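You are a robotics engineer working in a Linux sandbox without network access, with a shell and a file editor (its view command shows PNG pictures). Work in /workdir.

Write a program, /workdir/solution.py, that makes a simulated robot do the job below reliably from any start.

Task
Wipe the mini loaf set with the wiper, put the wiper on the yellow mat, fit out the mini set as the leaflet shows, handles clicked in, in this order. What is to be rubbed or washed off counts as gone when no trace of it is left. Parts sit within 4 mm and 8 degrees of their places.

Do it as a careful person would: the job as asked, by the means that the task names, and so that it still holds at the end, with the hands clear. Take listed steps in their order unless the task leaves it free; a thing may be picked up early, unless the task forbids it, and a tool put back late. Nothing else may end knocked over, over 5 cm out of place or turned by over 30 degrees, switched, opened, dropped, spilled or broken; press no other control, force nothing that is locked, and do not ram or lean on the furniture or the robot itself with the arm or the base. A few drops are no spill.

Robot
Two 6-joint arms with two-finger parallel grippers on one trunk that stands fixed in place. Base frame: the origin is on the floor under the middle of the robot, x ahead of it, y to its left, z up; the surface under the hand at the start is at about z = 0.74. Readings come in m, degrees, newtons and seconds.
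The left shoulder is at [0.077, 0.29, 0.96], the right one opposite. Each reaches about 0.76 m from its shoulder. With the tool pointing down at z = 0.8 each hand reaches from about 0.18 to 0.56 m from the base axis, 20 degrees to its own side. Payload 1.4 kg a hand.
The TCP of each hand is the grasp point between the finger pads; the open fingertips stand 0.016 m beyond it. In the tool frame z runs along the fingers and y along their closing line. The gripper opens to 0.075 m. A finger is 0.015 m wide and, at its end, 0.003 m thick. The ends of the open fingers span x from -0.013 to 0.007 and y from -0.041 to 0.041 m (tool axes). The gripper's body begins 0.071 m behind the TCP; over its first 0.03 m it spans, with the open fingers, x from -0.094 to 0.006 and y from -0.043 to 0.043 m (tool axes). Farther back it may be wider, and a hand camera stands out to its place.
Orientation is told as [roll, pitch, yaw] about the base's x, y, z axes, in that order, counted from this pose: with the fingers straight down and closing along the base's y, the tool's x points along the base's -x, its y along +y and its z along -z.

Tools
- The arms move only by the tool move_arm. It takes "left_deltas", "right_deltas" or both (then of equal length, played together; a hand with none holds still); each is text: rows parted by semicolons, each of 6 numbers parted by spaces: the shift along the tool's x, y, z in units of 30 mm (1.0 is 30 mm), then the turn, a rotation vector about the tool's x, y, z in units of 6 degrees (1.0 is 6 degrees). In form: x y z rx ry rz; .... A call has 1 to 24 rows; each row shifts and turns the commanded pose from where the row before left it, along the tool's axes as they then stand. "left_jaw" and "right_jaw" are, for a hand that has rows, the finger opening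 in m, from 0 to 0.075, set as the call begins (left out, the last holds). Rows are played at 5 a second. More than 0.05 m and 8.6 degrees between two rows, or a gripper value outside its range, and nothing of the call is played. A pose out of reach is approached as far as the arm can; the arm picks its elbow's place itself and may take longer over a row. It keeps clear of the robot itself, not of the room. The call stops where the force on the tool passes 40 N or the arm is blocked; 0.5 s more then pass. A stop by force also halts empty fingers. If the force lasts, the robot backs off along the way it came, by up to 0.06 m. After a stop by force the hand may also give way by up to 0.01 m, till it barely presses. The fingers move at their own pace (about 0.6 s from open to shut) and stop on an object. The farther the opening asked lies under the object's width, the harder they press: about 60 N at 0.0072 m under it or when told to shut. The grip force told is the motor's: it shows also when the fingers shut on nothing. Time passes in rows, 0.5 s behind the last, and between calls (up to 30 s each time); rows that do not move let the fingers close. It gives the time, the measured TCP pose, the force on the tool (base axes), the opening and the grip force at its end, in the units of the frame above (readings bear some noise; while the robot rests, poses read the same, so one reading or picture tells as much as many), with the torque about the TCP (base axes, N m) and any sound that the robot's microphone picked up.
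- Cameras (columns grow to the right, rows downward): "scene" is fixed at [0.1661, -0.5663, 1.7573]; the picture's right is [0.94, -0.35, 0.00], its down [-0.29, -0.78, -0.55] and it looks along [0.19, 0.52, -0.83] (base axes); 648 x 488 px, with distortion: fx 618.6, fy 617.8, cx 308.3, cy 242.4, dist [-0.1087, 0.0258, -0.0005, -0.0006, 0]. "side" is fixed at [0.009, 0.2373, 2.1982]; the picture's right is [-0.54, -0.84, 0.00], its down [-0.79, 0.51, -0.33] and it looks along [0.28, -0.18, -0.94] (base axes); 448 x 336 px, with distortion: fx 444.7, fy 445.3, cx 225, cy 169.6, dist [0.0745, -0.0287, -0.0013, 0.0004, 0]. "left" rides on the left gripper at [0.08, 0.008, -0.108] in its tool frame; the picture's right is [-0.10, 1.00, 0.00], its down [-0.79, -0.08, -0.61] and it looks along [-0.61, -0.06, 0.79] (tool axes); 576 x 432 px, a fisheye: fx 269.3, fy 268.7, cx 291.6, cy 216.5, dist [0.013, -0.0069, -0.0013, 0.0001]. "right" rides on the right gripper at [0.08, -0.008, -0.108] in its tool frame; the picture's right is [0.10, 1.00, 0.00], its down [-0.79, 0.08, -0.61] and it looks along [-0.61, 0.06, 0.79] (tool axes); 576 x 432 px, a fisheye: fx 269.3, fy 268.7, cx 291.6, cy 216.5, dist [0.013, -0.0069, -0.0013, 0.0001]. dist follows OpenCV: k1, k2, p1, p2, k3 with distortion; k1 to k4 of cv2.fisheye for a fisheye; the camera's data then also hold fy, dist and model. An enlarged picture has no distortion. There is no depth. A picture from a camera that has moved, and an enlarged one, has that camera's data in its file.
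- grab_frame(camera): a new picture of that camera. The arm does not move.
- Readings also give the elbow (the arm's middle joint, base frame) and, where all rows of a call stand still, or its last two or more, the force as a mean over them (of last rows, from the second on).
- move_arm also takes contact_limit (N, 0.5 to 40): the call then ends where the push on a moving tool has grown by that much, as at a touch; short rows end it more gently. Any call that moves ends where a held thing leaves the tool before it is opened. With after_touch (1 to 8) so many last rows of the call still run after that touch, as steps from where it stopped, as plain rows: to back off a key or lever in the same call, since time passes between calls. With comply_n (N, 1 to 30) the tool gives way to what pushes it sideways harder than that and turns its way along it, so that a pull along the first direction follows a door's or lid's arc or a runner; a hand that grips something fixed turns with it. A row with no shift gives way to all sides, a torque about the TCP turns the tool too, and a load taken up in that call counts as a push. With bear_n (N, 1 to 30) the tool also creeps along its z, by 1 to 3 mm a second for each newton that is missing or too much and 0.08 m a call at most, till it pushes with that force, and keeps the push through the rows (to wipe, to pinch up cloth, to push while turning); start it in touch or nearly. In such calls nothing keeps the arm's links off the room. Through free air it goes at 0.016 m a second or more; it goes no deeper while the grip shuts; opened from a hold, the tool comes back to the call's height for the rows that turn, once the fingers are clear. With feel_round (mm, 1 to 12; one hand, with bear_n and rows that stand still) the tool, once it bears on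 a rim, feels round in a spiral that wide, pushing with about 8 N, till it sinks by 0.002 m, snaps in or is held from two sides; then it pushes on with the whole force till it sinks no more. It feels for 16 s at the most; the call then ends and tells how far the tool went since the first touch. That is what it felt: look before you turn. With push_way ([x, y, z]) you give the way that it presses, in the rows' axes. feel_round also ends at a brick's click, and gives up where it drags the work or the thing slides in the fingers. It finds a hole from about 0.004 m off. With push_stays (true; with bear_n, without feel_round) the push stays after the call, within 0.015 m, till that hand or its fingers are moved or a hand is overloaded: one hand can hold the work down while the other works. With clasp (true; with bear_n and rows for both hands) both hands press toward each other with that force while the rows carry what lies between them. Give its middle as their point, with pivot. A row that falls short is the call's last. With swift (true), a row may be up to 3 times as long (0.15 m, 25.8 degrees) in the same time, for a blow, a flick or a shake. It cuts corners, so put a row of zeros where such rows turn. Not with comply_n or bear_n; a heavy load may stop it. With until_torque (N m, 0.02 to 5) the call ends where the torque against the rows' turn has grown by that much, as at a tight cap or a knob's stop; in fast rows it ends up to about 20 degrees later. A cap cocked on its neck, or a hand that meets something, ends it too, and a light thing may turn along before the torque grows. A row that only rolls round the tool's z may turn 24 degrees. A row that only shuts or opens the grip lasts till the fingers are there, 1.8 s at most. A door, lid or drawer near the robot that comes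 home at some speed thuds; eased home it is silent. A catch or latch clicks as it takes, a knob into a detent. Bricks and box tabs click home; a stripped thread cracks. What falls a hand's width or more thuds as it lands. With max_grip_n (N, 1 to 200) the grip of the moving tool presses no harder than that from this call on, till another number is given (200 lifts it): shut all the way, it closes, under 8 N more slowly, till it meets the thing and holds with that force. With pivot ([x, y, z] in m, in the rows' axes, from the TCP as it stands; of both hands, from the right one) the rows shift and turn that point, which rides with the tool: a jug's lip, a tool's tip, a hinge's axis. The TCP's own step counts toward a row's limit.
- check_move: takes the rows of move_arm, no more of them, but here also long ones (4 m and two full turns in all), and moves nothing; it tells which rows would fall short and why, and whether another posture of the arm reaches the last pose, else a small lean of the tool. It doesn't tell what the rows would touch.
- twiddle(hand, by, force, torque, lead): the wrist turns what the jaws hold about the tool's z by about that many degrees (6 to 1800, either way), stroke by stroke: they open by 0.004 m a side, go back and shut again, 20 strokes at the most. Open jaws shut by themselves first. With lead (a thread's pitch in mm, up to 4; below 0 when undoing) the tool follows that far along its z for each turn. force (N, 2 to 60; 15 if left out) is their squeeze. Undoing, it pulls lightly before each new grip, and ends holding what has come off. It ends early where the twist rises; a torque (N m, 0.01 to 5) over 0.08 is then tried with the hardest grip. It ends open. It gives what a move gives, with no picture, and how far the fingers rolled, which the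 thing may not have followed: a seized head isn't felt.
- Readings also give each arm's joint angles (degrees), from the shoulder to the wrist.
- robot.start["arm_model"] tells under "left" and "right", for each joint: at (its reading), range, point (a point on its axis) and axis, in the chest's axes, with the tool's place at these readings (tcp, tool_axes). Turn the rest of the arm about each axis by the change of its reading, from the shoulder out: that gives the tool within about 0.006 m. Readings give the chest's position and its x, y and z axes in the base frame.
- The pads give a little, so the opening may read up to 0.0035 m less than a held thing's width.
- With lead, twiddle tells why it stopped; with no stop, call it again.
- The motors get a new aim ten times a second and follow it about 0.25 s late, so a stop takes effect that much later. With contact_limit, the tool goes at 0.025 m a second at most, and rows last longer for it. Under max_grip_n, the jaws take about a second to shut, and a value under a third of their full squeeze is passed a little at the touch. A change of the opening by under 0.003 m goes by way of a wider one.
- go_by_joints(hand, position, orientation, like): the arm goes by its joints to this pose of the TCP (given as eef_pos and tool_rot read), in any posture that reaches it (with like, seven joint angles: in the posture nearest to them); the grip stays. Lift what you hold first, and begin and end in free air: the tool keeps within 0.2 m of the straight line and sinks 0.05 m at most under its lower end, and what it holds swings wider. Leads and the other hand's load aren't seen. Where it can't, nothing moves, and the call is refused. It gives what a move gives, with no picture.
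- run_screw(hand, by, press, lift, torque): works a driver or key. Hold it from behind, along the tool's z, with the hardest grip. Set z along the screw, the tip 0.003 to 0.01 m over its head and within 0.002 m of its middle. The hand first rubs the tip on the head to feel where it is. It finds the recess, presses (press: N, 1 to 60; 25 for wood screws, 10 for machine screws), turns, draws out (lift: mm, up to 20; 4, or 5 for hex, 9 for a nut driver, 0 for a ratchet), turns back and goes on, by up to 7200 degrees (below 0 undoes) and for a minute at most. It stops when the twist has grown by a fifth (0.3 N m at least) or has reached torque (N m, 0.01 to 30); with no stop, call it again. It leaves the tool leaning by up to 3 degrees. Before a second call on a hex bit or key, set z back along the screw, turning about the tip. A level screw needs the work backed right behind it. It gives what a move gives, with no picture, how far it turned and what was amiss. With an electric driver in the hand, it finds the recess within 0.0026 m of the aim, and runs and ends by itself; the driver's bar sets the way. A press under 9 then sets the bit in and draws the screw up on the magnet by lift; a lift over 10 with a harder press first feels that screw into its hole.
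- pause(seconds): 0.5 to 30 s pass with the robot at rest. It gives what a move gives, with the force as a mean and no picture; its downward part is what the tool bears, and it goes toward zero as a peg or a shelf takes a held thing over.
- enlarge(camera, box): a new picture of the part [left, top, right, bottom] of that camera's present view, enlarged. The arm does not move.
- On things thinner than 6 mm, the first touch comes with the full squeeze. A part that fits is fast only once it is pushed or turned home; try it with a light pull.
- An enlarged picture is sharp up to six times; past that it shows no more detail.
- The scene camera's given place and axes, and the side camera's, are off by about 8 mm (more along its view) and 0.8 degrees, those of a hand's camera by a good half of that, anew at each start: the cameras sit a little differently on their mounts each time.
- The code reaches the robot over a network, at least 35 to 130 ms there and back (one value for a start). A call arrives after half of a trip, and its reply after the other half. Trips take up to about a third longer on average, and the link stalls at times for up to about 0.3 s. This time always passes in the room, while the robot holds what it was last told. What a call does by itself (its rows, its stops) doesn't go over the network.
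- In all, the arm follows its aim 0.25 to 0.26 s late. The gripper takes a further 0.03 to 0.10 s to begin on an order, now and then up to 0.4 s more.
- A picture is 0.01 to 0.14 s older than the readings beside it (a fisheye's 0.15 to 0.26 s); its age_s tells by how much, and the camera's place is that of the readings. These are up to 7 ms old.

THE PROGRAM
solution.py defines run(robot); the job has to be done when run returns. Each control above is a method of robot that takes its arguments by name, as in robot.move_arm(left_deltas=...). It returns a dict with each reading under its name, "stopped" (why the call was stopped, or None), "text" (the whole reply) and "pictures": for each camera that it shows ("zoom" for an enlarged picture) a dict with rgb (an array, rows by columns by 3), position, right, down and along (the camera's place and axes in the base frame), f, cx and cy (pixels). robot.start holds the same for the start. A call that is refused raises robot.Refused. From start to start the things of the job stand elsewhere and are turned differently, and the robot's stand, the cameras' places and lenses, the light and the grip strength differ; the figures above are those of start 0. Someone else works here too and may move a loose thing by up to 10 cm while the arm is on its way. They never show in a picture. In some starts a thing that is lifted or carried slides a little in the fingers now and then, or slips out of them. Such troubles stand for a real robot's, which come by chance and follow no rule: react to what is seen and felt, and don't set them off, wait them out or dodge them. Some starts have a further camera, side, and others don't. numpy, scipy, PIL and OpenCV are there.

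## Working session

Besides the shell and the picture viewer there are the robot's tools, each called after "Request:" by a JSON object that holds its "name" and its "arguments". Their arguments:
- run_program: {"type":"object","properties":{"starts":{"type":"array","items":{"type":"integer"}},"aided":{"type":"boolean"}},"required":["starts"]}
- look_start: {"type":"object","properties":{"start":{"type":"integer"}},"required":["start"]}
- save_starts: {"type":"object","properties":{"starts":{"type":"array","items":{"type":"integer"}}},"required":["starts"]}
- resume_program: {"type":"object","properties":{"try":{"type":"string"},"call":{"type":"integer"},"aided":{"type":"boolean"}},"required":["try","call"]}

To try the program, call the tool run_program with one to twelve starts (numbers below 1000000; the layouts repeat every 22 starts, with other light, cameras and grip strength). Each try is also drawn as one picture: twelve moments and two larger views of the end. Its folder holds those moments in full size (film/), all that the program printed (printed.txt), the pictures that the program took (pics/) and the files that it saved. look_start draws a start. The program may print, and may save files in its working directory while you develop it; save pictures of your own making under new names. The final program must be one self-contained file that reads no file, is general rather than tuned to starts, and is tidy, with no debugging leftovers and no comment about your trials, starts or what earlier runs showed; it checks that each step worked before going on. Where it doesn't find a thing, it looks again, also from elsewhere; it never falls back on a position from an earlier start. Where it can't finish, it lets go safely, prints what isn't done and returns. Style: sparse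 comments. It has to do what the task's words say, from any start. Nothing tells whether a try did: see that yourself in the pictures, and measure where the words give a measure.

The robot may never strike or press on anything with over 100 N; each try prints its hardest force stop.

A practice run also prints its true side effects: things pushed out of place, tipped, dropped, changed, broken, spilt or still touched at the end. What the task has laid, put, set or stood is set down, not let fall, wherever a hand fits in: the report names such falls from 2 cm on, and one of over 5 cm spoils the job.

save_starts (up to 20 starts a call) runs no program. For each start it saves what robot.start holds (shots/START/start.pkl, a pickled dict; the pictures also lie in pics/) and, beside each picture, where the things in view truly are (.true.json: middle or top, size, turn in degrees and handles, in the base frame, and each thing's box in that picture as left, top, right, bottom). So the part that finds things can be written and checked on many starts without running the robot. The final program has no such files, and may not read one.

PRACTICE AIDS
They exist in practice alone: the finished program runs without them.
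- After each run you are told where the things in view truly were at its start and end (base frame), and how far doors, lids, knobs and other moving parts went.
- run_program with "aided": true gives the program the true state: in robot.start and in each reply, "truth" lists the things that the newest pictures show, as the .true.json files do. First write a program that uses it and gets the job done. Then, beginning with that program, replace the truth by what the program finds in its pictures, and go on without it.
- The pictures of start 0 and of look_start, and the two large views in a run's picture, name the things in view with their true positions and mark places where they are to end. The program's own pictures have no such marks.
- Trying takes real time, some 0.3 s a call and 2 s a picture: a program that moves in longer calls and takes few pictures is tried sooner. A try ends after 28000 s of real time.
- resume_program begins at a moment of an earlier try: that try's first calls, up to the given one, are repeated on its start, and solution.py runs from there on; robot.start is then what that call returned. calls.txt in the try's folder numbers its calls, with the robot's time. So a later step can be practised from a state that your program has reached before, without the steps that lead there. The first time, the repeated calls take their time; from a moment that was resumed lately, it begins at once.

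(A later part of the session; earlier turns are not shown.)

```bash
cd /workdir && cat src/a_geom.py src/b_vision.py
```

```text
import cv2
import numpy as np
from scipy import ndimage
from scipy.linalg import block_diag
from scipy.spatial import ConvexHull
from scipy.spatial.transform import Rotation

MM = 0.001
TABLE = 0.74
DOWN = np.diag([-1.0, 1.0, -1.0])
inv = np.linalg.inv
norm = np.linalg.norm


# ---------------------------------------------------------------- poses

def rotmat(v):
    return Rotation.from_rotvec(v).as_matrix()


def rotvec(R):
    return Rotation.from_matrix(R).as_rotvec()


def turn(axis, deg):
    a, i = np.radians(deg), 'xyz'.index(axis)
    j, k, R = (i + 1) % 3, (i + 2) % 3, np.zeros(np.shape(a) + (3, 3))
    R[..., i, i], R[..., j, j], R[..., k, k], R[..., k, j], R[..., j, k] = 1, np.cos(a), np.cos(a), np.sin(a), -np.sin(a)
    return R


def frame(p=(0, 0, 0), R=np.eye(3)):
    T = np.zeros(np.broadcast_shapes(np.shape(p)[:-1], np.shape(R)[:-2]) + (4, 4))
    T[..., :3, :3], T[..., :3, 3], T[..., 3, 3] = R, p, 1
    return T


def offset(x=0.0, y=0.0, z=0.0, R=np.eye(3)):
    """A pose whose shift is given in mm."""
    return frame(np.stack(np.broadcast_arrays(x, y, z), -1) * MM, R)


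def grid(*ranges):
    """All combinations of the values, one array for each range."""
    return [v.ravel() for v in np.meshgrid(*ranges, indexing='ij')]


def flat(x, y, yaw=0.0, z=TABLE):
    return frame(np.stack(np.broadcast_arrays(x, y, z), -1), turn('z', yaw))


def tool(p, yaw=0.0, lean=0.0):
    """Tool pose; with lean above 0 the fingers point away from the hand's camera."""
    return frame(p, turn('z', yaw) @ turn('y', np.negative(lean)) @ DOWN)


def tips(x, y, z, yaw=0.0, lean=0.0, roll=0.0):
    """Tool pose with the fingertips at a place given in mm; the roll is about the x axis of that place."""
    return offset(x, y, z, turn('x', roll) @ turn('z', yaw) @ turn('y', np.negative(lean)) @ DOWN) @ offset(z=-16)


def raised(T, mm):
    return offset(z=mm) @ T


def backed(T, mm):
    """A tool pose drawn up within the plane between its fingers."""
    closing = T[..., :3, 1]
    return frame(unit([0, 0, 1] - closing * closing[..., 2:]) * mm * MM) @ T


def apply(T, P):
    P = np.asarray(P, float)
    return P @ np.swapaxes(T[..., :3, :3], -1, -2) + (T[..., None, :3, 3] if T.ndim > 2 else T[:3, 3])


def yaw_of(T):
    return np.degrees(np.arctan2(T[1, 0], T[0, 0]))


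def upright(T):
    return flat(*T[:2, 3], yaw_of(T), T[2, 3])


def tilt_of(T):
    return np.degrees(np.arccos(np.clip(T[2, 2], -1, 1)))


def wrap(deg, period=360.0):
    return (deg + period / 2) % period - period / 2


def unit(v):
    return v / (norm(v, axis=-1, keepdims=True) + 1e-12)


def twist(v):
    return frame(v[:3], rotmat(v[3:]))


def untwist(T):
    return np.r_[T[:3, 3], rotvec(T[:3, :3])]


def between(A, B, share):
    return frame(A[:3, 3] + share * (B[:3, 3] - A[:3, 3]),
                 A[:3, :3] @ rotmat(share * rotvec(A[:3, :3].T @ B[:3, :3])))


def gap(A, B):
    """Distance in mm and angle in degrees between two poses."""
    v = untwist(inv(A) @ B)
    return norm(v[:3]) / MM, np.degrees(norm(v[3:]))


def adjoint(T):
    R = T[:3, :3]
    return np.block([[R, np.cross(T[:3, 3], R.T).T], [np.zeros((3, 3)), R]])


def spread(mm, deg):
    """Covariance of a twist from deviations in mm and degrees."""
    return np.diag(np.r_[np.broadcast_to(mm, 3) * MM, np.radians(np.broadcast_to(deg, 3))] ** 2)


def carried(cov, T):
    A = adjoint(T)
    return A @ cov @ A.T


# ---------------------------------------------------------------- pictures

EDGE = 0.025
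NO_FACES = np.zeros((0, 4, 3))


class Shape:
    """Edge samples, opaque four-sided faces and solid boxes of a rigid thing, given in mm."""

    def __init__(self):
        self.P, self.D = np.zeros((0, 3)), np.zeros((0, 3))
        self.radius, self.tag = np.zeros(0), np.zeros(0, str)
        self.faces, self.seats, self.halves = NO_FACES, np.zeros((0, 4, 4)), np.zeros((0, 3))

    def line(self, a, b, tag, radius=0.0, step=4.0, n=None):
        a, b = np.array(a, float), np.array(b, float)
        n = n or max(1, round(norm(b - a) / step))
        P = (a + np.outer((np.arange(n) + 0.5) / n, b - a)) * MM
        for r in ([radius, -radius] if radius else [0.0]):
            self.P, self.D = np.r_[self.P, P], np.r_[self.D, np.tile(unit(b - a), (n, 1))]
            self.radius, self.tag = np.r_[self.radius, [r * MM] * n], np.r_[self.tag, [tag] * n]

    def ring(self, c, r, tag, n=8):
        for t in np.arange(n) * 2 * np.pi / n:
            p, d = c + r * np.array([np.cos(t), np.sin(t), 0]), np.array([-np.sin(t), np.cos(t), 0])
            self.line(p - d, p + d, tag, n=1)

    def face(self, *corners):
        self.faces = np.r_[self.faces, np.array([corners], float) * MM]

    def band(self, lower, upper):
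        for i in range(4):
            self.face(lower[i - 1], lower[i], upper[i], upper[i - 1])

    def block(self, lower, upper):
        self.band(lower, upper)
        self.face(*lower)
        self.face(*upper)

    def solid(self, x0, x1, y0, y1, z0, z1, T=np.eye(4)):
        self.seats = np.r_[self.seats, [T @ offset((x0 + x1) / 2, (y0 + y1) / 2, (z0 + z1) / 2)]]
        self.halves = np.r_[self.halves, [np.abs([x1 - x0, y1 - y0, z1 - z0]) * MM / 2]]

    def box(self, x0, x1, y0, y1, z0, z1):
        self.block(oblong(x0, x1, y0, y1, z0), oblong(x0, x1, y0, y1, z1))
        self.solid(x0, x1, y0, y1, z0, z1)

    def add(self, other, T):
        self.P, self.D = np.r_[self.P, apply(T, other.P)], np.r_[self.D, other.D @ T[:3, :3].T]
        self.radius, self.tag = np.r_[self.radius, other.radius], np.r_[self.tag, other.tag]
        self.faces = np.r_[self.faces, apply(T, other.faces)]
        self.seats, self.halves = np.r_[self.seats, T @ other.seats], np.r_[self.halves, other.halves]

    def corners(self):
        return apply(self.seats, self.halves[:, None] * np.transpose(grid(*[(-1, 1)] * 3)))

    def rims(self):
        """Points along the edges of the solids."""
        return np.concatenate([np.linspace(box[i], box[i + k], int(norm(box[i + k] - box[i]) / (3.5 * MM)) + 2)
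                               for box in self.corners() for k in (1, 2, 4) for i in range(8) if not i & k])

    def outline(self, T):
        """Sample points in the camera's frame; those of a rod lie on its silhouette."""
        P, D = apply(T, self.P), self.D @ T[:3, :3].T
        return P + self.radius[:, None] * unit(np.cross(D, P)), D


def oblong(x0, x1, y0, y1, z):
    return [(x0, y0, z), (x1, y0, z), (x1, y1, z), (x0, y1, z)]


def hidden(P, faces, slack=0.4 * MM):
    """Which points lie behind one of the faces, all in the camera's frame."""
    if not len(faces) or not len(P):
        return np.zeros(len(P), bool)
    sides = np.cross(faces, np.roll(faces, -1, 1))
    s = (P @ sides.reshape(-1, 3).T).reshape(len(P), -1, 4)
    within = (s > 0).all(2) | (s < 0).all(2)
    n = unit(np.cross(faces[:, 2] - faces[:, 0], faces[:, 3] - faces[:, 1]))
    d = (n * faces.mean(1)).sum(1)
    n, d = n * np.sign(d)[:, None], np.abs(d)
    return (within & (P @ n.T > d + slack)).any(1)


class Picture:
    BINS, FAINT = 8, EDGE

    def __init__(self, rgb):
        self.rgb, (self.h, self.w) = rgb, rgb.shape[:2]
        self.grad = self.maps = None

    def gradients(self):
        if self.grad is None:
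            soft = cv2.GaussianBlur(np.log(self.rgb.astype(np.float32) + 0.3 * self.rgb.mean()), (0, 0), 0.8)
            self.grad = np.dstack([cv2.Sobel(soft, -1, 1, 0) / 8, cv2.Sobel(soft, -1, 0, 1) / 8])
        return self.grad

    @staticmethod
    def strength(gx, gy, nx, ny):
        across = norm(gx * nx + gy * ny, axis=-1)
        return np.maximum(across - 0.8 * norm(gy * nx - gx * ny, axis=-1), 0)

    def edge_maps(self):
        """Per edge direction and per tolerance, how surely an edge passes each pixel."""
        if self.maps is None:
            g = self.gradients()
            u, v = np.meshgrid(np.arange(self.w, dtype=np.float32), np.arange(self.h, dtype=np.float32))
            self.maps = {r: np.zeros((self.BINS, self.h, self.w), np.float32) for r in (1, 2, 4)}
            for b in range(self.BINS):
                nx, ny = float(np.cos(b * np.pi / self.BINS)), float(np.sin(b * np.pi / self.BINS))
                s = self.strength(g[..., :3], g[..., 3:], nx, ny)
                crest = np.all([s >= cv2.remap(s, u + k * nx, v + k * ny, cv2.INTER_LINEAR) for k in (-1, 1)], 0)
                s = crest * s * s / (s * s + self.FAINT ** 2)
                for r in self.maps:
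                    disc = cv2.getStructuringElement(cv2.MORPH_ELLIPSE, (2 * r + 1, 2 * r + 1))
                    m = cv2.GaussianBlur(cv2.dilate(s, disc), (0, 0), 0.6 * r)
                    self.maps[r][b, 1:-1, 1:-1] = (m - 0.5 * cv2.blur(m, (31, 31)))[1:-1, 1:-1]
        return self.maps

    def profiles(self, uv, n, reach):
        """Edge strength along the normals n, in half-pixel steps."""
        d = np.arange(-2 * reach, 2 * reach + 1) / 2
        at = (uv[:, None] + d[:, None] * n[:, None]).astype(np.float32)
        g = self.gradients()
        gx, gy = (cv2.remap(np.ascontiguousarray(part), at[..., 0], at[..., 1], cv2.INTER_CUBIC)
                  for part in (g[..., :3], g[..., 3:]))
        return d, self.strength(gx, gy, n[:, 0, None, None], n[:, 1, None, None])


class View(Picture):
    """A picture with its lens, and the faces in the camera's frame that hide parts of it."""

    def __init__(self, picture):
        super().__init__(picture['rgb'])
        axes = np.stack([picture['right'], picture['down'], picture['along']], 1)
        self.told = frame(picture['position'], Rotation.from_matrix(axes).as_matrix())
        self.c, self.cover, self.fisheye = picture, NO_FACES, picture.get('model') == 'fisheye'

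    def project(self, P):
        c, (x, y, z) = self.c, np.moveaxis(P, -1, 0)
        k = c.get('dist', np.zeros(5))
        if self.fisheye:
            r = np.hypot(x, y) + 1e-12
            t = np.arctan2(r, z)
            g = t * (1 + k[0] * t ** 2 + k[1] * t ** 4 + k[2] * t ** 6 + k[3] * t ** 8) / r
            x, y = x * g, y * g
        else:
            x, y = (np.clip(v / np.maximum(z, 1e-4), -4, 4) for v in (x, y))
            r = np.minimum(x * x + y * y, 1.0)
            g = 1 + k[0] * r + k[1] * r ** 2 + k[4] * r ** 3
            x, y = (x * g + 2 * k[2] * x * y + k[3] * (r + 2 * x * x),
                    y * g + k[2] * (r + 2 * y * y) + 2 * k[3] * x * y)
        return np.stack([c['cx'] + c['f'] * x, c['cy'] + c.get('fy', c['f']) * y], -1) - 0.5

    def in_sight(self, P, margin=4):
        u, v = np.moveaxis(self.project(P), -1, 0)
        ok = (u > margin) & (u < self.w - 1 - margin) & (v > margin) & (v < self.h - 1 - margin)
        return ok & (P[..., 2] > (0.5 if self.fisheye else 0.2) * norm(P, axis=-1))

    def colours(self, P):
        """The colours at a grid of points in the camera's frame, and where the picture has them."""
        uv = self.project(P).astype(np.float32)
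        return cv2.remap(self.rgb, uv, None, cv2.INTER_LINEAR, borderMode=cv2.BORDER_REPLICATE), self.in_sight(P, 1)

    def samples(self, shape, T, cover=None):
        """Pixels, normals and their change with a twist of the shape at T in the camera's frame."""
        P, D = shape.outline(T)
        uv = self.project(P)
        t = self.project(P + 1e-4 * D) - uv
        moves = np.stack([np.broadcast_to(a, P.shape) for a in T[:3, :3].T]
                         + [np.cross(a, P - T[:3, 3]) for a in T[:3, :3].T], 1)
        J = (self.project(P[:, None] + 1e-5 * moves) - uv[:, None]) / 1e-5
        seen = self.in_sight(P) & (norm(np.cross(D, unit(P)), axis=1) > 0.25)
        if cover is not None:
            seen[seen] = ~hidden(P[seen], np.r_[apply(T, shape.faces), self.cover, cover])
        return uv, unit(t[:, ::-1] * [1, -1]), J, seen


class Fit:
    """A shape's pose in a camera's frame, with its covariance and the share of edges that were met."""

    def __init__(self, T, cov, met=np.zeros(0), tags=np.zeros(0, str), off=0.0):
        self.T, self.cov, self.count, self.off = T, cov, len(met), off
        self.score = met.mean() if len(met) else 0.0
        self.tab = met[tags == 'tab'].mean() if (tags == 'tab').sum() > 7 else self.score


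def edge_offsets(view, uv, n, reach):
    """Offsets of the edge crests along each normal, and how sure each is."""
    d, s = view.profiles(uv, n, reach)
    a, b, c = s[:, :-2], s[:, 1:-1], s[:, 2:]
    crest = (b > a) & (b >= c)
    at = d[1:-1] + 0.25 * (a - c) / np.minimum(a - 2 * b + c, -1e-9) * crest
    return at, crest * b * b / (b * b + EDGE ** 2)


def refine(view, shape, T, prior, cov, cover=NO_FACES, widths=(2.0, 1.4, 1.0, 0.7, 0.7)):
    """Draws the shape's edges onto the picture's."""
    known = inv(cov)
    seen = view.samples(shape, T, cover)[3]
    if seen.sum() < 8:
        return Fit(T, cov)
    share = min(1.0, 40 / seen.sum())
    for width in widths:
        uv, n, J, _ = (v[seen] for v in view.samples(shape, T))
        A = (J * n[:, None]).sum(2)
        at, sure = edge_offsets(view, uv, n, int(3 * width) + 1)
        step, away = np.zeros(6), untwist(inv(prior) @ T)
        for _ in range(6):
            w = sure * np.exp(-0.5 * ((at - (A @ step)[:, None]) / width) ** 2)
            total = w.sum(1)
            aim = (w * at).sum(1) / (total + 1e-9)
            weight = share * total / (total + 0.25) / 0.5 ** 2
            H = (A.T * weight) @ A + known
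            step = np.linalg.solve(H, A.T @ (weight * aim) - known @ away)
        T = T @ twist(step)
    away = untwist(inv(prior) @ T)
    return Fit(T, inv(H), w.max(1), shape.tag[seen], float(np.sqrt(away @ known @ away)))


def locate(view, shape, prior, cov, cover=NO_FACES, tries=6):
    """Finds the shape within about three deviations of the prior, in the camera's frame."""
    uv, n, J, seen = view.samples(shape, prior, cover)
    if seen.sum() < 8:
        return Fit(prior, cov)
    rng = np.random.default_rng(0)
    pick = rng.permutation(np.flatnonzero(seen))[:400]
    L = np.linalg.cholesky(cov + 1e-14 * np.eye(6))
    B = np.einsum('nkd,kj->jnd', J[pick], L)
    _, sigma, axes = np.linalg.svd(B.reshape(6, -1).T / np.sqrt(len(pick)), full_matrices=False)
    B, L = np.einsum('ij,jnd->ind', axes, B).astype(np.float32), L @ axes.T
    layer = np.round(np.arctan2(n[pick, 1], n[pick, 0]) * view.BINS / np.pi).astype(int) % view.BINS
    maps, base = view.edge_maps(), uv[pick].astype(np.float32) + 0.5
    caution = max(0.003, 0.5 / len(pick))

    def worth(Z, r, count):
        out = []
        for z in np.array_split(Z, len(Z) // 4000 + 1):
            at = (base[:count] + np.tensordot(z.astype(np.float32), B[:, :count], 1)).astype(np.int32)
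            out.append(maps[r][layer[:count], at[..., 1].clip(0, view.h - 1), at[..., 0].clip(0, view.w - 1)].mean(1))
        return np.concatenate(out) - caution * (Z * Z).sum(1)

    def best_apart(Z, value, keep, apart):
        chosen = []
        for i in np.argsort(-value)[:40 * keep]:
            if not chosen or norm((Z[chosen] - Z[i]) * sigma, axis=1).min() > apart:
                chosen.append(i)
                if len(chosen) == keep:
                    break
        return Z[chosen]

    count = int(np.clip(6 * np.prod(np.maximum(1.0, sigma * 0.8)), 300, 100000))
    Z = np.r_[np.zeros((1, 6)), 1.25 * rng.standard_normal((count, 6))]
    Z = best_apart(Z, worth(Z, 4, 120), 120, 4.0)
    for r, jump, keep in ((4, 2.0, 60), (2, 1.2, 24), (1, 0.6, tries)):
        value = worth(Z, r, 400)
        for _ in range(10):
            trial = Z[:, None] + rng.standard_normal((len(Z), 12, 6)) * np.minimum(0.6, jump / (sigma + 1e-9))
            v = worth(trial.reshape(-1, 6), r, 400).reshape(len(Z), -1)
            better = v.max(1) > value
            Z[better], value[better] = trial[better, v.argmax(1)[better]], v.max(1)[better]
        Z = best_apart(Z, value, keep, r + 0.5)
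    fits = [refine(view, shape, prior @ twist(L @ z), prior, cov, cover) for z in Z]
    return max(fits, key=lambda f: f.score * min(1.0, f.count / seen.sum()) ** 0.3 - caution * f.off ** 2)


def around(point, reach):
    return np.repeat(point[:2], 2) + np.array([-1, 1, -1, 1]) * reach


def level_grid(area, z, cell):
    X, Y = np.meshgrid(np.arange(area[0], area[1], cell), np.arange(area[2], area[3], cell))
    return np.dstack([X, Y, np.full_like(X, z)])


def sightings(view, camera, shape, rest, area, yaws, taken, keep):
    """Likely poses of a shape that lies as at rest, turned by one of the yaws, in the area and off the taken outlines."""
    P, D = apply(rest, shape.P), shape.D @ rest[:3, :3].T
    P += shape.radius[:, None] * unit(np.cross(D, [0, 0, 1]))
    level = np.abs(D[:, 2]) < 0.3
    crowd = (np.abs(P[:, None, 2] - P[level, 2]) < 2.5 * MM).sum(1) * level
    z = P[crowd.argmax(), 2]
    use = np.random.default_rng(0).permutation(np.flatnonzero(level & (np.abs(P[:, 2] - z) < 4 * MM)))[:90]
    P, D, cell = P[use], D[use], 1.8 * MM
    pad = int(norm(P[:, :2], axis=1).max() / cell) + 2
    points = level_grid(np.add(area, np.array([-1, 1, -1, 1]) * pad * cell), z, cell)
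    rgb, shown = view.colours(apply(inv(camera), points))
    maps = Picture(rgb).edge_maps()[1] * shown
    h, w = np.subtract(shown.shape, 2 * pad)
    worth = np.zeros((len(yaws), h, w), np.float32)
    for total, yaw in zip(worth, yaws):
        at, d = np.round(P @ turn('z', yaw).T / cell).astype(int) + pad, D @ turn('z', yaw).T
        layers = np.round(np.arctan2(d[:, 0], -d[:, 1]) * view.BINS / np.pi).astype(int) % view.BINS
        for layer, (i, j, _) in zip(layers, at):
            total += maps[layer, j:j + h, i:i + w]
    best, found = worth.max(0), []
    for outline in taken:
        cv2.fillConvexPoly(best, cv2.convexHull(((outline[:, :2] - area[::2]) / cell).astype(np.int32)), -1.0)
    for _ in range(keep):
        j, i = np.unravel_index(best.argmax(), best.shape)
        found.append(flat(*points[j + pad, i + pad, :2], yaws[worth[:, j, i].argmax()], 0) @ rest)
        best[max(j - 6, 0):j + 7, max(i - 6, 0):i + 7] = -1.0
    return found


def changes(before, now):
    """Turns a fixed camera's view into one that shows, from 0 to 1, what differs from an earlier one."""
    old, new = (np.log(cv2.GaussianBlur(view.rgb.astype(np.float32), (0, 0), 0.6) + 15) for view in (before, now))
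    new, near = new - np.median(new - old, (0, 1)), np.ones((3, 3))
    beyond = norm(np.maximum(np.maximum(new - cv2.dilate(old, near), cv2.erode(old, near) - new), 0), axis=-1)
    now.rgb = cv2.GaussianBlur(cv2.dilate(beyond ** 2 / (beyond ** 2 + 0.15 ** 2), near), (0, 0), 1)
    return now


class Plan(Picture):
    """A view laid onto a level plane, for judging many poses at once. Points and directions come with their axes first."""
    FAINT = 2 * EDGE

    def __init__(self, view, area, cell):
        points = level_grid(area, TABLE + 0.025, cell)
        P = apply(inv(view.camera), points)
        rgb, shown = view.colours(P)
        super().__init__(rgb)
        hand = ndimage.binary_dilation(hidden(P[::4, ::4].reshape(-1, 3), view.cover).reshape(shown[::4, ::4].shape))
        self.shown = (shown & (cv2.resize(hand.astype(np.uint8), (self.w, self.h)) == 0)).ravel()
        self.eye, self.cell = view.camera[:3, 3, None, None].astype(np.float32), cell
        self.corner = (points[0, 0] - view.camera[:3, 3]).tolist()

    def cells(self, ray):
        scale = self.corner[2] / np.minimum(ray[2], -0.01)
        i, j = (((ray[k] * scale - self.corner[k]) / self.cell + 0.5).astype(np.int32).clip(0, n - 1)
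                for k, n in enumerate((self.w, self.h)))
        return j * self.w + i

    def mean(self, P):
        return self.rgb.ravel()[self.cells(P - self.eye)].mean(-1)

    def agreement(self, P, D, radius, r):
        """How much of an outline meets edges; the flatter it is seen, the more of them are one and the same."""
        ray = P - self.eye
        ray /= np.sqrt((ray * ray).sum(0))
        across = np.array([D[i - 2] * ray[i - 1] - D[i - 1] * ray[i - 2] for i in range(3)])
        size = np.sqrt((across * across).sum(0)) + 1e-6
        layer = (np.arctan2(across[1], across[0]) * (self.BINS / np.pi) + (self.BINS + 0.5)).astype(np.int32) % self.BINS
        at = self.cells(P - self.eye + across * (radius / size))
        met = self.edge_maps()[r].ravel()[layer * self.shown.size + at] * self.shown[at] * size
        u, v = ray[0] - ray[0].mean(-1, keepdims=True), ray[1] - ray[1].mean(-1, keepdims=True)
        uu, vv, uv = (u * u).mean(-1), (v * v).mean(-1), (u * v).mean(-1)
        return met.mean(-1) * np.minimum(1, 0.45 + 2.5 * np.sqrt(np.abs(uu * vv - uv * uv)) / (uu + vv + 1e-12))


def landings(views, change, kind, last, spot, room, keep=8, count=50000):
    """Likely poses of a thing that fell from its last pose and now lies near a spot, level or aslant."""
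    rng, shape, area = np.random.default_rng(0), kind.shape, around(spot, 0.2)
    centre = frame(shape.P.mean(0))
    use = rng.permutation(np.flatnonzero(~np.isin(shape.tag, ('tip', 'corner', 'end', 'hole'))))[:64]
    P, D, radius = (v[use].astype(np.float32) for v in (apply(inv(centre), shape.P), shape.D, shape.radius))
    rims, heights = apply(inv(centre), shape.rims()[::2]), room.heights(level_grid(area, 0.0, MM))
    lever, extent = norm(rims, axis=1).max(), np.diag(P.var(0) / P.var(0).max())
    plans, changed = {cell: [Plan(view, area, cell * MM) for view in views] for cell in (1.6, 0.8)}, Plan(change, area, 2 * MM)

    def rested(T, thinned):
        ground = ndimage.minimum_filter(heights, thinned)
        for part in np.array_split(T, len(T) // 3000 + 1):
            at = apply(part.astype(np.float32), rims)
            i = ((at[..., :2] - area[::2]) / MM).astype(int).clip(0, min(ground.shape) - 1)
            part[:, 2, 3] += (ground[i[..., 1], i[..., 0]] - at[..., 2]).max(1)
        return T

    def worth(T, cell, r, n=64):
        values = []
        for part in np.array_split(np.moveaxis(T[:, :3], 1, 0).astype(np.float32), len(T) // 500 + 1, 1):
            at, along = part[..., :3] @ P[:n].T + part[..., 3:], part[..., :3] @ D[:n].T
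            values.append(np.mean([plan.agreement(at, along, radius[:n], r) for plan in plans[cell]], 0) + 0.4 * changed.mean(at))
        return np.concatenate(values)

    def best(T, values, n):
        T = T[np.argsort(-values)[:12 * n]]
        R, alive, chosen = T[:, :3, :3], np.ones(len(T), bool), []
        marks = np.c_[T[:, :3, 3], lever / 2 * (R @ extent @ np.swapaxes(R, 1, 2)).reshape(-1, 9)]
        while alive.any() and len(chosen) < n:
            chosen.append(alive.argmax())
            alive &= norm(marks - marks[chosen[-1]], axis=1) > 9 * MM
        return T[chosen]

    starts = []
    for mm, yaw, tilt, thinned in ((16, 12, 0, 2), (40, 200, 0, 2), (16, 15, 15, 2), (16, 25, 25, 9), (25, 200, 12, 2),
                                   (25, 200, 12, 9), (20, 200, 45, 9)):
        x, y, a, b, c = rng.standard_normal((5, count)) * np.array([[mm], [mm], [yaw], [tilt], [tilt]])
        R = turn('z', yaw_of(last) + a) @ turn('x', b) @ turn('y', c) @ kind.rest[:3, :3]
        starts.append(rested(frame(spot) @ offset(x, y, 0, R), thinned))
    shift, angle = rng.standard_normal((2, count, 3))
    starts.append(rested(frame(spot + 12 * MM * shift, last[:3, :3] @ rotmat(0.4 * angle)), 9))
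    T = np.concatenate(starts)
    T = best(T, worth(T, 1.6, 4, 32), 800)
    for cell, r, jump, n in ((1.6, 4, 4, 800), (1.6, 4, 3, 500), (1.6, 2, 2.5, 300), (1.6, 2, 2, 200), (0.8, 2, 1.5, 120),
                             (0.8, 2, 1.2, 80), (0.8, 2, 1, 50), (0.8, 1, 0.7, 30), (0.8, 1, 0.5, keep)):
        shift, angle = rng.standard_normal((2, len(T) * 48, 3)) * jump * MM
        shift[::48] = angle[::48] = 0
        T = frame(shift) @ np.repeat(T, 48, 0) @ frame(R=rotmat(1.4 * angle / lever))
        values = worth(T, cell, r).reshape(-1, 48)
        T = best(T[48 * np.arange(len(values)) + values.argmax(1)], values.max(1), n)
    return T @ inv(centre)
```

```bash
cd /workdir && cat src/c_shapes.py src/d_belief.py src/e_arm.py src/f_kinds.py
```

```text
# ---------------------------------------------------------------- shapes (mm, z from the table or the thing's foot)

PITCH = 98.0
RIM_X, RIM_Y, RIM_Z, BEAD = 80.2, 37.3, 55.9, 2.3
TIN_X, TIN_Y, TIN_Z = 71.0, 28.0, 7.5
SOCKET_X, SOCKET_Y, SOCKET_Z, BAR_Z = 40.0, 151.9, 46.7, 60.6


def set_shape():
    s = Shape()
    bead = [(BEAD * np.cos(a), RIM_Z + BEAD * np.sin(a)) for a in np.radians(np.arange(-60, 300, 60))]
    for y in (-PITCH, 0, PITCH):
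        for out, z in bead[:5]:
            for k in (-1, 1):
                s.line((7 - RIM_X, y + k * (RIM_Y + out), z), (RIM_X - 7, y + k * (RIM_Y + out), z), 'rim', n=14)
                s.line((k * (RIM_X + out), y - RIM_Y + 7, z), (k * (RIM_X + out), y + RIM_Y - 7, z), 'rim', n=9)
        rings = [oblong(-RIM_X - out, RIM_X + out, y - RIM_Y - out, y + RIM_Y + out, z) for out, z in bead]
        for i in range(3):
            s.band(rings[i], rings[i + 3])
        bottom = oblong(-TIN_X, TIN_X, y - TIN_Y, y + TIN_Y, TIN_Z)
        s.band(bottom, rings[5])
        s.face(*bottom)
        for k in (-1, 1):
            s.solid(-RIM_X, RIM_X, 0, k * 3.5, 0, 51, offset(0, y + k * TIN_Y, TIN_Z, turn('x', -k * 8)))
            s.solid(0, k * 3.5, -RIM_Y, RIM_Y, 0, 51, offset(k * TIN_X, y, TIN_Z, turn('y', k * 8)))
    s.solid(-96, 90, -157, 157, 0, TIN_Z)
    s.solid(-96, -80, -157, 157, 0, 22)
    # the leaflet leans back from just behind the set
    s.solid(0, 350, -215, 215, -30, 0, offset(96, 0, 0, turn('y', -52)))
    for k in (-1, 1):
        for x, y, z in ((80.3, 147, SOCKET_Z), (77.8, 144.5, SOCKET_Z), (80.3, 147, 22)):
            s.line((k * x, -147, z), (k * x, 147, z), 'strap', n=36)
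            s.line((-78, k * y, z), (78, k * y, z), 'strap', n=20)
        s.solid(-80.3, 80.3, k * 140, k * 147, 0, SOCKET_Z)
        for x in (-SOCKET_X, SOCKET_X):
            y = k * SOCKET_Y
            s.ring((x, y, SOCKET_Z), 5.1, 'socket', 12)
            s.ring((x, y, SOCKET_Z), 3.0, 'socket', 8)
            s.line((x, y, SOCKET_Z - 22), (x, y, SOCKET_Z - 2), 'socket', 5.1, n=4)
            s.line((np.sign(x) * 80.3, k * 147, 22), (np.sign(x) * 80.3, k * 147, SOCKET_Z), 'strap', n=5)
            s.box(x - 3.5, x + 3.5, k * 147, k * 155.5, 20, SOCKET_Z)
    s.band(oblong(-80.3, 80.3, -147, 147, 22), oblong(-80.3, 80.3, -147, 147, SOCKET_Z))
    return s


def floor_shape():
    s = Shape()
    for k in (-1, 1):
        s.line((-67, k * 26.9, 6), (67, k * 26.9, 6), 'edge', n=26)
        s.line((k * 70, -24, 6), (k * 70, 24, 6), 'edge', n=12)
        for x in (18, 32, 46, 60):
            for y in (-14, 0, 14):
                s.ring((k * x, y, 6), 2.55, 'hole', 6)
        s.line((k * 4.5, -20, 23.8), (k * 4.5, 20, 23.8), 'cheek', n=10)
        for y in (-20, 20):
            s.line((k * 4.5, y, 6), (k * 4.5, y, 23.8), 'cheek', n=4)
    s.box(-4.5, 4.5, -20, 20, 6, 23.8)
    s.face(*oblong(-70, 70, -26.9, 26.9, 6))
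    s.solid(-70, 70, -26.9, 26.9, 0, 6)
    return s


def lid_shape():
    s = Shape()
    for k in (-1, 1):
        s.line((-84, k * 41.9, 9.4), (84.5, k * 41.9, 9.4), 'edge', n=32)
        s.line((-84, k * 41.9, 0), (84.5, k * 41.9, 0), 'foot', n=16)
        s.line((84.5, k * 41.9, 1), (84.5, k * 41.9, 8.4), 'foot', n=3)
        s.line((-84, k * 20, 9.4), (-84, k * 41.9, 9.4), 'edge', n=6)
        for x in (-83.6, -81.1):
            s.line((x, k * 20, 10.4), (x, k * 20, 28.3), 'tab', n=4)
    s.line((84.5, -41.9, 9.4), (84.5, 41.9, 9.4), 'edge', n=24)
    for x in (-83.6, -81.1):
        s.line((x, -20, 29.3), (x, 20, 29.3), 'tab', n=8)
    for x in (-22.6, 25.4):
        s.ring((x, 0, 9.4), 1.85, 'hole', 8)
    s.box(-84, 84.5, -41.9, 41.9, 0, 9.4)
    s.box(-83.6, -81.1, -20, 20, 9.4, 29.3)
    return s


def rack_shape():
    s = Shape()
    for z, tag, n in ((0, 'foot', 12), (18, 'edge', 24)):
        c = oblong(-55, 55, -130.7, 41, z)
        for i in range(4):
            s.line(c[i - 1], c[i], tag, n=n)
    s.box(-55, 55, -130.7, 41, 0, 18)
    return s


def divider_shape():
    s = Shape()
    for x in (-0.8, 0.8):
        c = [(x, -27.7, 0), (x, 27.7, 0), (x, 31.4, 40), (x, -31.4, 40)]
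        for i in range(4):
            s.line(c[i - 1], c[i], 'edge', n=16 if i % 2 else 12)
    for _, y, z in c:
        s.line((-0.5, y, z), (0.5, y, z), 'corner', n=5)
    s.block(oblong(-0.8, 0.8, -27.7, 27.7, 0), oblong(-0.8, 0.8, -31.4, 31.4, 40))
    s.solid(-0.8, 0.8, -31.4, 31.4, 0, 40)
    return s


def handle_shape():
    s, end, core = Shape(), Shape(), Shape()
    end.ring((0, 0, 0), 5.5, 'end', 20)
    core.block(oblong(-29.5, 29.5, -6, 6, -3.3), oblong(-29.5, 29.5, -6, 6, 3.3))
    for x in (-SOCKET_X, SOCKET_X):
        s.line((x, 0, 4), (x, 0, 52), 'leg', 2.35, n=12)
        s.ring((x, 0, 0), 1.0, 'tip', 16)
        s.block(oblong(x - 0.6, x + 0.6, -0.6, 0.6, 0), oblong(x - 1.7, x + 1.7, -1.7, 1.7, 3))
        s.add(end, offset(31 * np.sign(x), 0, BAR_Z, turn('y', 90)))
    s.line((-28, 0, BAR_Z), (28, 0, BAR_Z), 'grip', 7.4, n=12)
    for roll in (0, 60, 120):
        s.add(core, offset(z=BAR_Z, R=turn('x', roll)))
    s.solid(-42, 42, -2.4, 2.4, 0, 63)
    s.solid(-31, 31, -7, 7, 54, 68)
    return s


SLOTS = offset(np.array([-38, 0, 38]), 0, 4)
HOLES = offset(0, np.array([-70, -112]), 4)


def loaded_rack_shape():
    s = rack_shape()
    for shape, places in ((divider_shape(), SLOTS), (handle_shape(), HOLES)):
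        for T in places:
            s.add(shape, T)
    return s


def block_shape(x, y, low, high):
    s = Shape()
    s.solid(-x, x, -y, y, low, high)
    return s


def finger_shape(width):
    """The outline of the open fingers that their camera sees, in the tool's frame."""
    s, y = Shape(), width / MM / 2
    for k in (-1, 1):
        outer = [(x, k * (y + t), z) for x, t, z in
                 ((6.1, 3.35, 13.8), (6.3, 5.65, 0), (6.55, 7.63, -11.8), (7.25, 23.1, -50.8), (7.45, 24, -63))]
        for a, b, n in zip(outer, outer[1:], (5, 5, 18, 5)):
            s.line(a, b, 'edge', n=n)
        s.line((6.05, k * (y + 1.2), 15.8), (6.05, k * (y + 2.4), 15.8), 'tip', n=2)
        if width > 0.05:
            s.line((-12.2, k * (y + 0.26), 8), (-39.2, k * (y + 1.93), -22), 'edge', n=12)
    return s


def gripper_faces(width):
    """The fingers and the body, a little stouter than they are, in the tool's frame."""
    s, y = Shape(), width / MM / 2
    for k in (-1, 1):
        cuts = [oblong(back, 7.5, k * (y + inner), k * (y + outer), z) for z, back, inner, outer in
                ((17, -7, -0.8, 4.2), (-12, -33, -0.3, 9), (-30, -55, 0, 16.5), (-51, -95, 0, 25), (-72, -95, 0, 26))]
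        for lower, upper in zip(cuts, cuts[1:]):
            s.block(lower, upper)
    s.box(-95, 9, -56, 56, -62, -105)
    return s.faces


# ---------------------------------------------------------------- what is known

class Belief:
    """One Gaussian over the errors of the arms, the cameras and the things."""

    def __init__(self):
        self.cov, self.parts = np.zeros((0, 0)), []

    def renew(self, part, cov):
        if part not in self.parts:
            part.slots = np.arange(len(cov)) + len(self.cov)
            self.cov = np.pad(self.cov, (0, len(cov)))
            self.parts.append(part)
        self.cov[part.slots], self.cov[:, part.slots] = 0, 0
        self.loosen(part.slots, cov)

    def loosen(self, slots, cov, keep=1.0):
        self.cov[slots] *= keep
        self.cov[:, slots] *= keep
        self.cov[np.ix_(slots, slots)] += cov

    def slope(self, predict, parts):
        H, back = np.zeros((6, len(self.cov))), inv(predict())
        for part in parts:
            for slot, step in zip(part.slots, 1e-6 * np.eye(len(part.slots))):
                part.nudge(step)
                H[:, slot] = untwist(back @ predict()) / 1e-6
                part.nudge(-step)
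        return H

    def measure(self, predict, parts, noise, fitter):
        """Gives the expected pose and its covariance to fitter and takes up the fit that it returns."""
        prior, H = predict(), self.slope(predict, parts)
        link = self.cov @ H.T
        S = H @ link + 1e-14 * np.eye(6)
        fit = fitter(prior, S + noise)
        if fit:
            weigh = inv(S + noise)
            goal = prior @ twist(S @ weigh @ untwist(inv(prior) @ fit.T))
            for _ in range(3):
                step = link @ np.linalg.solve(S, untwist(inv(predict()) @ goal))
                for part in self.parts:
                    part.nudge(step[part.slots])
            gain = link @ weigh
            self.cov -= gain @ (S + noise - fit.cov) @ gain.T
        return fit


class Thing:
    """A rigid thing. Its place is in the frame of what holds it (an arm, another thing or the base); None when lost."""

    def __init__(self, kind):
        self.kind, self.name, self.shape = kind, kind.name, kind.shape
        self.place = self.holder = None
        self.done = self.traced = self.clicked = False

    @property
    def pose(self):
        return self.place if self.holder is None else self.holder.pose @ self.place

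    @property
    def slotted(self):
        return self.kind is DIVIDER and self.holder is not None and tilt_of(self.place) < 15

    @property
    def stance(self):
        """Its pose, less the lean that a slot allows."""
        return upright(self.pose @ offset(z=9)) @ offset(z=-9) if self.slotted else self.pose

    def points(self):
        return apply(self.pose, self.shape.P)

    def nudge(self, step):
        if self.place is not None:
            self.place = self.place @ twist(step)


class FixedCamera:
    def __init__(self, name, picture, belief):
        self.name, self.lens = name, View(picture)
        self.camera = self.lens.told
        belief.renew(self, spread([6, 6, 12], 0.6))

    def nudge(self, step):
        self.camera = self.camera @ twist(step)

    def faces(self):
        return NO_FACES


# ---------------------------------------------------------------- arms

LINKS = np.array([0.264, 0.2522, 0.074])
HAND = np.array([0.044, 0.0, 0.1664])
BACKLASH = np.radians(0.14)
FRICTION = np.radians([0.27, 0.38, 0.24, 0.12, 0.22, 0.27])
STIFFNESS = np.repeat([80.0, 10.0], 3)


def joint_angles(T):
    """Angles of the six joints for tool poses in the shoulder's frame, and the degrees left before a limit."""
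    x, z = T[..., :3, 0], T[..., :3, 2]
    W = T[..., :3, 3] - T[..., :3, :3] @ HAND
    swing = np.arctan2(W[..., 1], W[..., 0])
    c, s, (upper, fore, wrist) = np.cos(swing), np.sin(swing), LINKS
    pitch = np.arctan2(z[..., 0] * c + z[..., 1] * s, -z[..., 2])
    r, h = np.hypot(W[..., 0], W[..., 1]) - wrist * np.sin(pitch) - 0.02, W[..., 2] + wrist * np.cos(pitch)
    stretch = (r * r + h * h - upper ** 2 - fore ** 2) / (2 * upper * fore)
    elbow = np.arccos(np.clip(stretch, -1, 0.97))
    shoulder = np.arctan2(r, h) - np.arctan2(fore * np.sin(elbow), upper + fore * np.cos(elbow))
    ahead = np.stack([c * np.cos(pitch), s * np.cos(pitch), np.sin(pitch)], -1)
    q = np.stack([swing, shoulder, elbow, np.pi - pitch - shoulder - elbow, np.arcsin(z[..., 1] * c - z[..., 0] * s),
                  np.arctan2((np.cross(x, ahead) * z).sum(-1), -(ahead * x).sum(-1))], -1)
    d = np.degrees(q)
    left = [(0.95 - stretch) * 120, 150 - d[..., 2], 82 - np.abs(d[..., 3] - 13.76), 80 - np.abs(d[..., 4]),
            111 - np.abs(d[..., 5]), 100 - np.abs(d[..., 0])]
    return q, np.min(left, 0)


def linkage(q):
    """Tool poses in the shoulder's frame for angles of the joints."""
    bends, d = np.cumsum(q[..., 1:4], -1), np.degrees(q)
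    r, h = 0.02 + np.sin(bends) @ LINKS, np.cos(bends) @ LINKS
    R = turn('z', d[..., 0]) @ turn('y', d[..., 1:4].sum(-1) - 180) @ turn('x', d[..., 4]) @ DOWN @ turn('z', d[..., 5])
    return frame(np.stack([r * np.cos(q[..., 0]), r * np.sin(q[..., 0]), h], -1) + R @ HAND, R)


def give(q, force):
    """By how much the joints give while the fingertips press with a force."""
    at = apply(linkage(q + 1e-5 * np.eye(7, 6)), [[0, 0, 0.016]])[:, 0]
    return (at[:6] - at[6]) / 1e-5 @ force / STIFFNESS


class Arm:
    """An arm with its camera. It learns how its true pose differs from its readings and moves by the true one."""
    DRIFT = spread(0.5, 0.1)

    def __init__(self, robot, name, belief):
        self.robot, self.name, self.belief = robot, name, belief
        self.side = s = 1 if name == 'left' else -1
        self.shoulder = frame([0.06, 0.3 * s, 0.96])
        self.lens = View(robot.start['pictures'][name])
        axes = [[-0.0976 * s, 0.9952, 0], [-0.7867, -0.0772 * s, -0.6124], [-0.6095, -0.0597 * s, 0.7905]]
        self.mount = frame([0.08, 0.0078 * s, -0.1074], Rotation.from_matrix(np.transpose(axes)).as_matrix())
        # joint zeros, sag of three joints, the base's place, the camera's seat, and what changes from move to move
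        self.errors = np.r_[np.zeros(6), 0, 0.02, 0.035, np.zeros(18)]
        belief.renew(self, block_diag(np.diag(np.radians([1, 1.5, 1.5, 2.5, 2, 2]) ** 2), 0.02 ** 2 * np.eye(3),
                                      spread(7, 0.4), spread([2.7, 2.7, 6], 0.3), self.DRIFT))
        self.q, self.rested, self.parked = None, True, False
        self.held, self.grip_width, self.heard = None, 0.0, ''
        self.read(robot.start)
        self.command, self.meant, self.bias, self.adrift = self.reading, self.q, np.zeros(6), True

    def nudge(self, step):
        self.errors = self.errors + step

    def read(self, reply):
        R = Rotation.from_euler('xyz', reply[self.name + '_tool_rot'], degrees=True).as_matrix() @ DOWN
        self.reading = frame(reply[self.name + '_eef_pos'], R)
        q = joint_angles(inv(self.shoulder) @ self.reading)[0]
        if self.q is not None:
            q[0] = np.clip(self.q[0], q[0] - BACKLASH, q[0] + BACKLASH)
        self.q, self.width = q, reply[self.name + '_gripper_width']
        self.heard += reply.get('text', '')
        self.force, self.torque = np.array(reply[self.name + '_wrist_force']), np.array(reply[self.name + '_torque'])  # dev

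    def misreading(self, q):
        """By how much the joints truly stand beyond their readings."""
        levers = np.sin(np.cumsum(q[..., 1:4], -1)) * (LINKS + [0, 0, 0.056])
        error = np.zeros_like(q) + self.errors[:6]
        error[..., 1:4] += self.errors[6:9] * np.cumsum(levers[..., ::-1], -1)[..., ::-1]
        return error

    def placed(self, q):
        """The true poses of the tool at these readings of the joints."""
        return self.shoulder @ twist(self.errors[9:15]) @ linkage(q + self.misreading(q)) @ twist(self.errors[21:])

    def angles(self, T):
        """The readings at which the tool truly has the poses T, and the degrees left before a limit."""
        true, slack = joint_angles(inv(self.shoulder @ twist(self.errors[9:15])) @ T @ inv(twist(self.errors[21:])))
        inward = -self.side * np.degrees(true[..., 0])
        return true - self.misreading(true - self.misreading(true)), np.minimum(slack, 3 * (65 - inward))

    @property
    def pose(self):
        return self.placed(self.q)

    @property
    def eye(self):
        return self.mount @ twist(self.errors[15:21])

    @property
    def camera(self):
        return self.pose @ self.eye

    def faces(self):
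        return apply(inv(self.eye), gripper_faces(self.width))

    def send(self, commands, jaw=None, **options):
        """Plays commanded poses as rows; False where the call was cut short."""
        self.rested = self.parked = False
        for first in range(0, len(commands), 24):
            rows = []
            for T in commands[first:first + 24]:
                step = untwist(inv(self.command) @ T) / np.repeat([0.03, np.radians(6)], 3)
                rows.append(' '.join('%.5f' % v for v in step))
                self.command = T
            if jaw is not None:
                options[self.name + '_jaw'] = float(np.clip(jaw, 0, 0.075))
            reply = self.robot.move_arm(**{self.name + '_deltas': ';'.join(rows)}, **options)
            self.read(reply)
            if reply['stopped'] or 'out of reach' in reply['text']:
                self.command, self.meant, self.adrift = self.reading, self.q, True
                return False
        return True

    def play(self, path, free=True, force=(0, 0, 0), **options):
        """Follows joint angles, leading each joint by its friction and its give; in free air it learns what is left."""
        start, before, swing, commands = self.pose, self.q, self.q[0], [self.command]
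        for q in path:
            way = np.tanh((q - before) / np.radians(0.08))
            T = self.shoulder @ linkage(q + self.bias + way * FRICTION + give(q, force))
            n = int(max(np.divide(gap(commands[-1], T), (48, 8.4)))) + 1
            commands += [between(commands[-1], T, (i + 1) / n) for i in range(n)]
            before, swing = q, np.clip(swing, q[0] - 3 * BACKLASH, q[0] + 3 * BACKLASH)
        self.q = np.r_[swing, self.q[1:]]
        whole = self.send(commands[1:], **options)
        log_move(self, path, way, free)  # dev
        moved = gap(start, self.pose)[0]
        if whole:
            self.meant = path[-1]
            if free:
                self.bias = np.clip(self.bias * np.exp(-moved / 200) + 0.6 * (self.meant - self.q), -0.035, 0.035)
        keep = np.exp(-0.02 - moved / 80)
        self.errors[21:] *= keep
        self.belief.loosen(self.slots[21:], (1 - keep ** 2) * self.DRIFT, keep)
        return whole

    def line(self, *goals, step=15, **options):
        """Straight ways through true poses, at most step mm a row."""
        path, A = [], self.placed(self.meant)
        for B in goals:
            n = int(max(np.divide(gap(A, B), (step, min(7, step / 2))))) + 1
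            path += [between(A, B, (i + 1) / n) for i in range(n)]
            A = B
        return self.play(self.angles(np.array(path))[0], **options)

    def reach(self, goal, mm=1.2, tries=3):
        for _ in range(tries):
            self.line(goal, step=12)
            if gap(self.pose, goal)[0] < mm:
                break

    def jaws(self, opening, **options):
        return self.send([self.command], opening, **options)

    def regain(self):
        """Makes the commanded pose known again; the hand has to be in free air."""
        angles = Rotation.from_matrix(self.command[:3, :3] @ DOWN).as_euler('xyz', degrees=True)
        try:
            self.read(self.robot.go_by_joints(hand=self.name, position=self.command[:3, 3].tolist(),
                                              orientation=angles.tolist()))
            self.adrift, self.rested, self.bias = False, False, np.zeros(6)
        except self.robot.Refused:
            pass


# ---------------------------------------------------------------- keeping clear

def hand_balls(opening):
    """Centres and radii of balls along the edges of the fingers, the gripper's body, the wrist and the camera."""
    y, balls = opening / MM / 2, []
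    for z, back, thick in ((15, -7, 3), (8, -13, 4.3), (0, -19, 5.7), (-10, -28, 7.5), (-22, -41, 12),
                           (-36, -62, 17.5), (-50, -84, 23)):
        for k in (-1, 1):
            balls += [(x, k * (y + t), z, 1) for x, t in ((6, 1), (6, thick - 1), (back / 2, thick - 1), (back, 1.5))]
    side = max(y + 14, 38)
    balls += [(x, k * side, z, 13) for x in (-2, -30, -58, -86) for k in (-1, 0, 1) for z in (-72, -94)]
    balls += [(-44, 0, -130, 38), (-85, 0, -125, 22), (-44, 0, -175, 50), (87, 0, -116, 21)]
    balls += [(x, 0, -122, 9) for x in (10, 30, 50)]
    balls = np.array(balls, float) * MM
    return balls[:, :3], balls[:, 3]


class Room:
    """The solid boxes of things as they stand, and the table."""

    def __init__(self, things, table=TABLE):
        self.table = table
        self.seats = np.concatenate([np.zeros((0, 4, 4))] + [t.pose @ t.shape.seats for t in things])
        self.halves = np.concatenate([np.zeros((0, 3))] + [t.shape.halves for t in things])

    def clearance(self, P, radii=0.0):
        """In mm and up to 30, for each group of balls; the last axis but one runs over a group."""
        least = np.minimum(P[..., 2] - self.table - radii, 0.03).astype(np.float32)
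        radii, flat_least = np.broadcast_to(radii, least.shape).ravel(), least.reshape(-1)
        x, y, z = P.reshape(-1, 3).T.astype(np.float32)
        for T, half in zip(self.seats, self.halves):
            c, size = T[:3, 3], np.abs(T[:3, :3]) @ half + 0.03
            near = np.flatnonzero(z - radii < c[2] + size[2])
            near = near[(np.abs(x[near] - c[0]) < size[0] + radii[near]) & (np.abs(y[near] - c[1]) < size[1] + radii[near])]
            out = np.abs((np.stack([x[near], y[near], z[near]], 1) - c) @ T[:3, :3]) - half
            d = norm(np.maximum(out, 0), axis=1) + np.minimum(out.max(1), 0) - radii[near]
            flat_least[near] = np.minimum(flat_least[near], d)
        return least.min(-1) / MM

    def heights(self, P):
        """The top of what stands over points of the ground."""
        top = np.full(P.shape[:-1], self.table)
        for T, half in zip(self.seats, self.halves):
            up = T[2, :3] + 1e-9
            low, high = ((k * np.sign(up) * half - apply(inv(T), P)) / up for k in (-1, 1))
            top = np.where(low.max(-1) < high.min(-1), np.maximum(top, high.min(-1)), top)
        return top

    def strain(self, arm, T, opening, least=0.0):
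        """What speaks against tool poses: nearness to the arm's limits and to things; infinite where they fail."""
        slack = arm.angles(T)[1]
        cost, fine = np.full(slack.shape, np.inf), slack > 0
        centres, radii = hand_balls(opening)
        clear = np.concatenate([self.clearance(apply(part, centres), radii)
                                for part in np.array_split(T[fine], fine.sum() // 3000 + 1)]) - least
        cost[fine] = np.where(clear > 0, (np.maximum(24 - slack[fine], 0) / 10) ** 2 + (np.maximum(5 - clear, 0) / 3) ** 2,
                              np.inf)
        return cost


# ---------------------------------------------------------------- kinds of things

HALF_TURN = offset(R=turn('z', 180))
ON_TABLE = spread([3, 3, 0.3], [0.1, 0.1, 2])


class Grips:
    """Tool poses in a thing's frame, with their cost, the opening to come with, the width to be held, the squeeze,
    and by how many mm the fingertips go on to find what the thing lies on."""

    def __init__(self, poses, cost, opening, width, newtons=200, sink=0):
        self.poses, self.cost, self.opening, self.width, self.newtons, self.sink = poses, cost, opening, width, newtons, sink


class Kind:
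    """A shape with the turns to try when it is sought, the ways to hold it, and how it lies when it has fallen."""

    def __init__(self, name, shape, yaws=None, grips=(), rest=np.eye(4), least=0.55):
        self.name, self.shape, self.yaws, self.grips, self.rest, self.least = name, shape, yaws, grips, rest, least


def plate_grips(x, heights, shifts, leans, opening, thickness):
    """Grips from above on the faces of an upright plate that faces along x."""
    z, shift, lean, way = grid(heights, shifts, leans, (-1, 1))
    cost = ((lean - 20) / 16) ** 2 + shift / 12 + (z - min(heights)) / 6
    return Grips(tips(x, way * shift, z, 90 * way, lean), cost, opening, thickness)


def edge_grips():
    """Grips across a divider's upper corners."""
    lean, yaw = grid((15, 25, 35), (0, 180))
    return Grips(tips(0, 0, 40, yaw, lean) @ offset(z=10), 3 + ((lean - 20) / 16) ** 2, 0.075, 0.0625)


def bar_grips(rolls, depths, shifts, opening, sink):
    """Grips on a handle's bar, rolled about it to either side, with the fingers reaching so far past its middle."""
    shift, lean, roll, depth, way = grid(shifts, (15, 28, 38, 46), np.union1d(rolls, np.negative(rolls)), depths, (-1, 1))
    past = depth - 6 * np.sin(np.radians(lean))
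    poses = offset(z=BAR_Z, R=turn('x', roll)) @ tips(way * (shift + past * np.tan(np.radians(lean))), 0, -past, 90 - 90 * way, lean)
    cost = ((lean - 25) / 18) ** 2 + np.minimum(((np.abs(roll) - 15) / 30) ** 2, 4) - shift / 20 + 4 * np.maximum(7 - depth, 0)
    return Grips(poses, cost, opening, 0.0146, 25, sink)


SQUARE, HALF_ROUND, ROUND = np.arange(-24, 25, 3), np.arange(-90, 90, 4), np.arange(-180, 180, 6)
SET = Kind('loaf set', set_shape(), SQUARE, least=0.4)
RACK = Kind('rack', rack_shape(), SQUARE, least=0.45)
FLOOR = Kind('false floor', floor_shape(), HALF_ROUND, [plate_grips(0, (13, 16), (0, 9), (12, 20, 27, 33), 0.03, 0.009)])
DIVIDER = Kind('divider', divider_shape(), ROUND,
               [plate_grips(0, (26, 29), (0, 10), (12, 20, 28, 35, 41), 0.024, 0.0016), edge_grips()],
               offset(-20, 0, 0.8, turn('y', 90)))
LID = Kind('lid', lid_shape(), HALF_ROUND, [plate_grips(-82.3, (15.5,), (0,), (8, 16, 25, 34, 41), 0.024, 0.0024)])
HANDLE = Kind('handle', handle_shape(), ROUND,
              [bar_grips((0, 20, 35, 45, 55), (15,), (0, -10), 0.029, 0), bar_grips(np.arange(64, 105, 8), (2, 3.5, 4.8, 6), (0,), 0.024, 3)],
              offset(0, 35, 1.2, turn('x', 84)), 0.42)
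CLOTH = Kind('wiper', block_shape(60, 60, -10, 85))


def reddish(rgb):
    r, g, b = np.moveaxis(rgb.astype(float) + 3, -1, 0)
    return (r > 1.65 * g) & (r > 1.3 * b) & (b > 0.75 * g)


def yellowish(rgb):
    r, g, b = np.moveaxis(rgb.astype(float) + 3, -1, 0)
    return (g > 1.65 * b) & (r > g) & (r < 1.65 * g)


def largest_patch(mask, least, thin=3):
    """The largest patch of a mask once its thin parts are gone; None if it has too few cells."""
    labels, n = ndimage.label(ndimage.binary_opening(mask, np.ones((thin, thin))))
    sizes = np.bincount(labels.ravel(), minlength=2)[1:]
    return labels == sizes.argmax() + 1 if sizes.max() >= least else None
```

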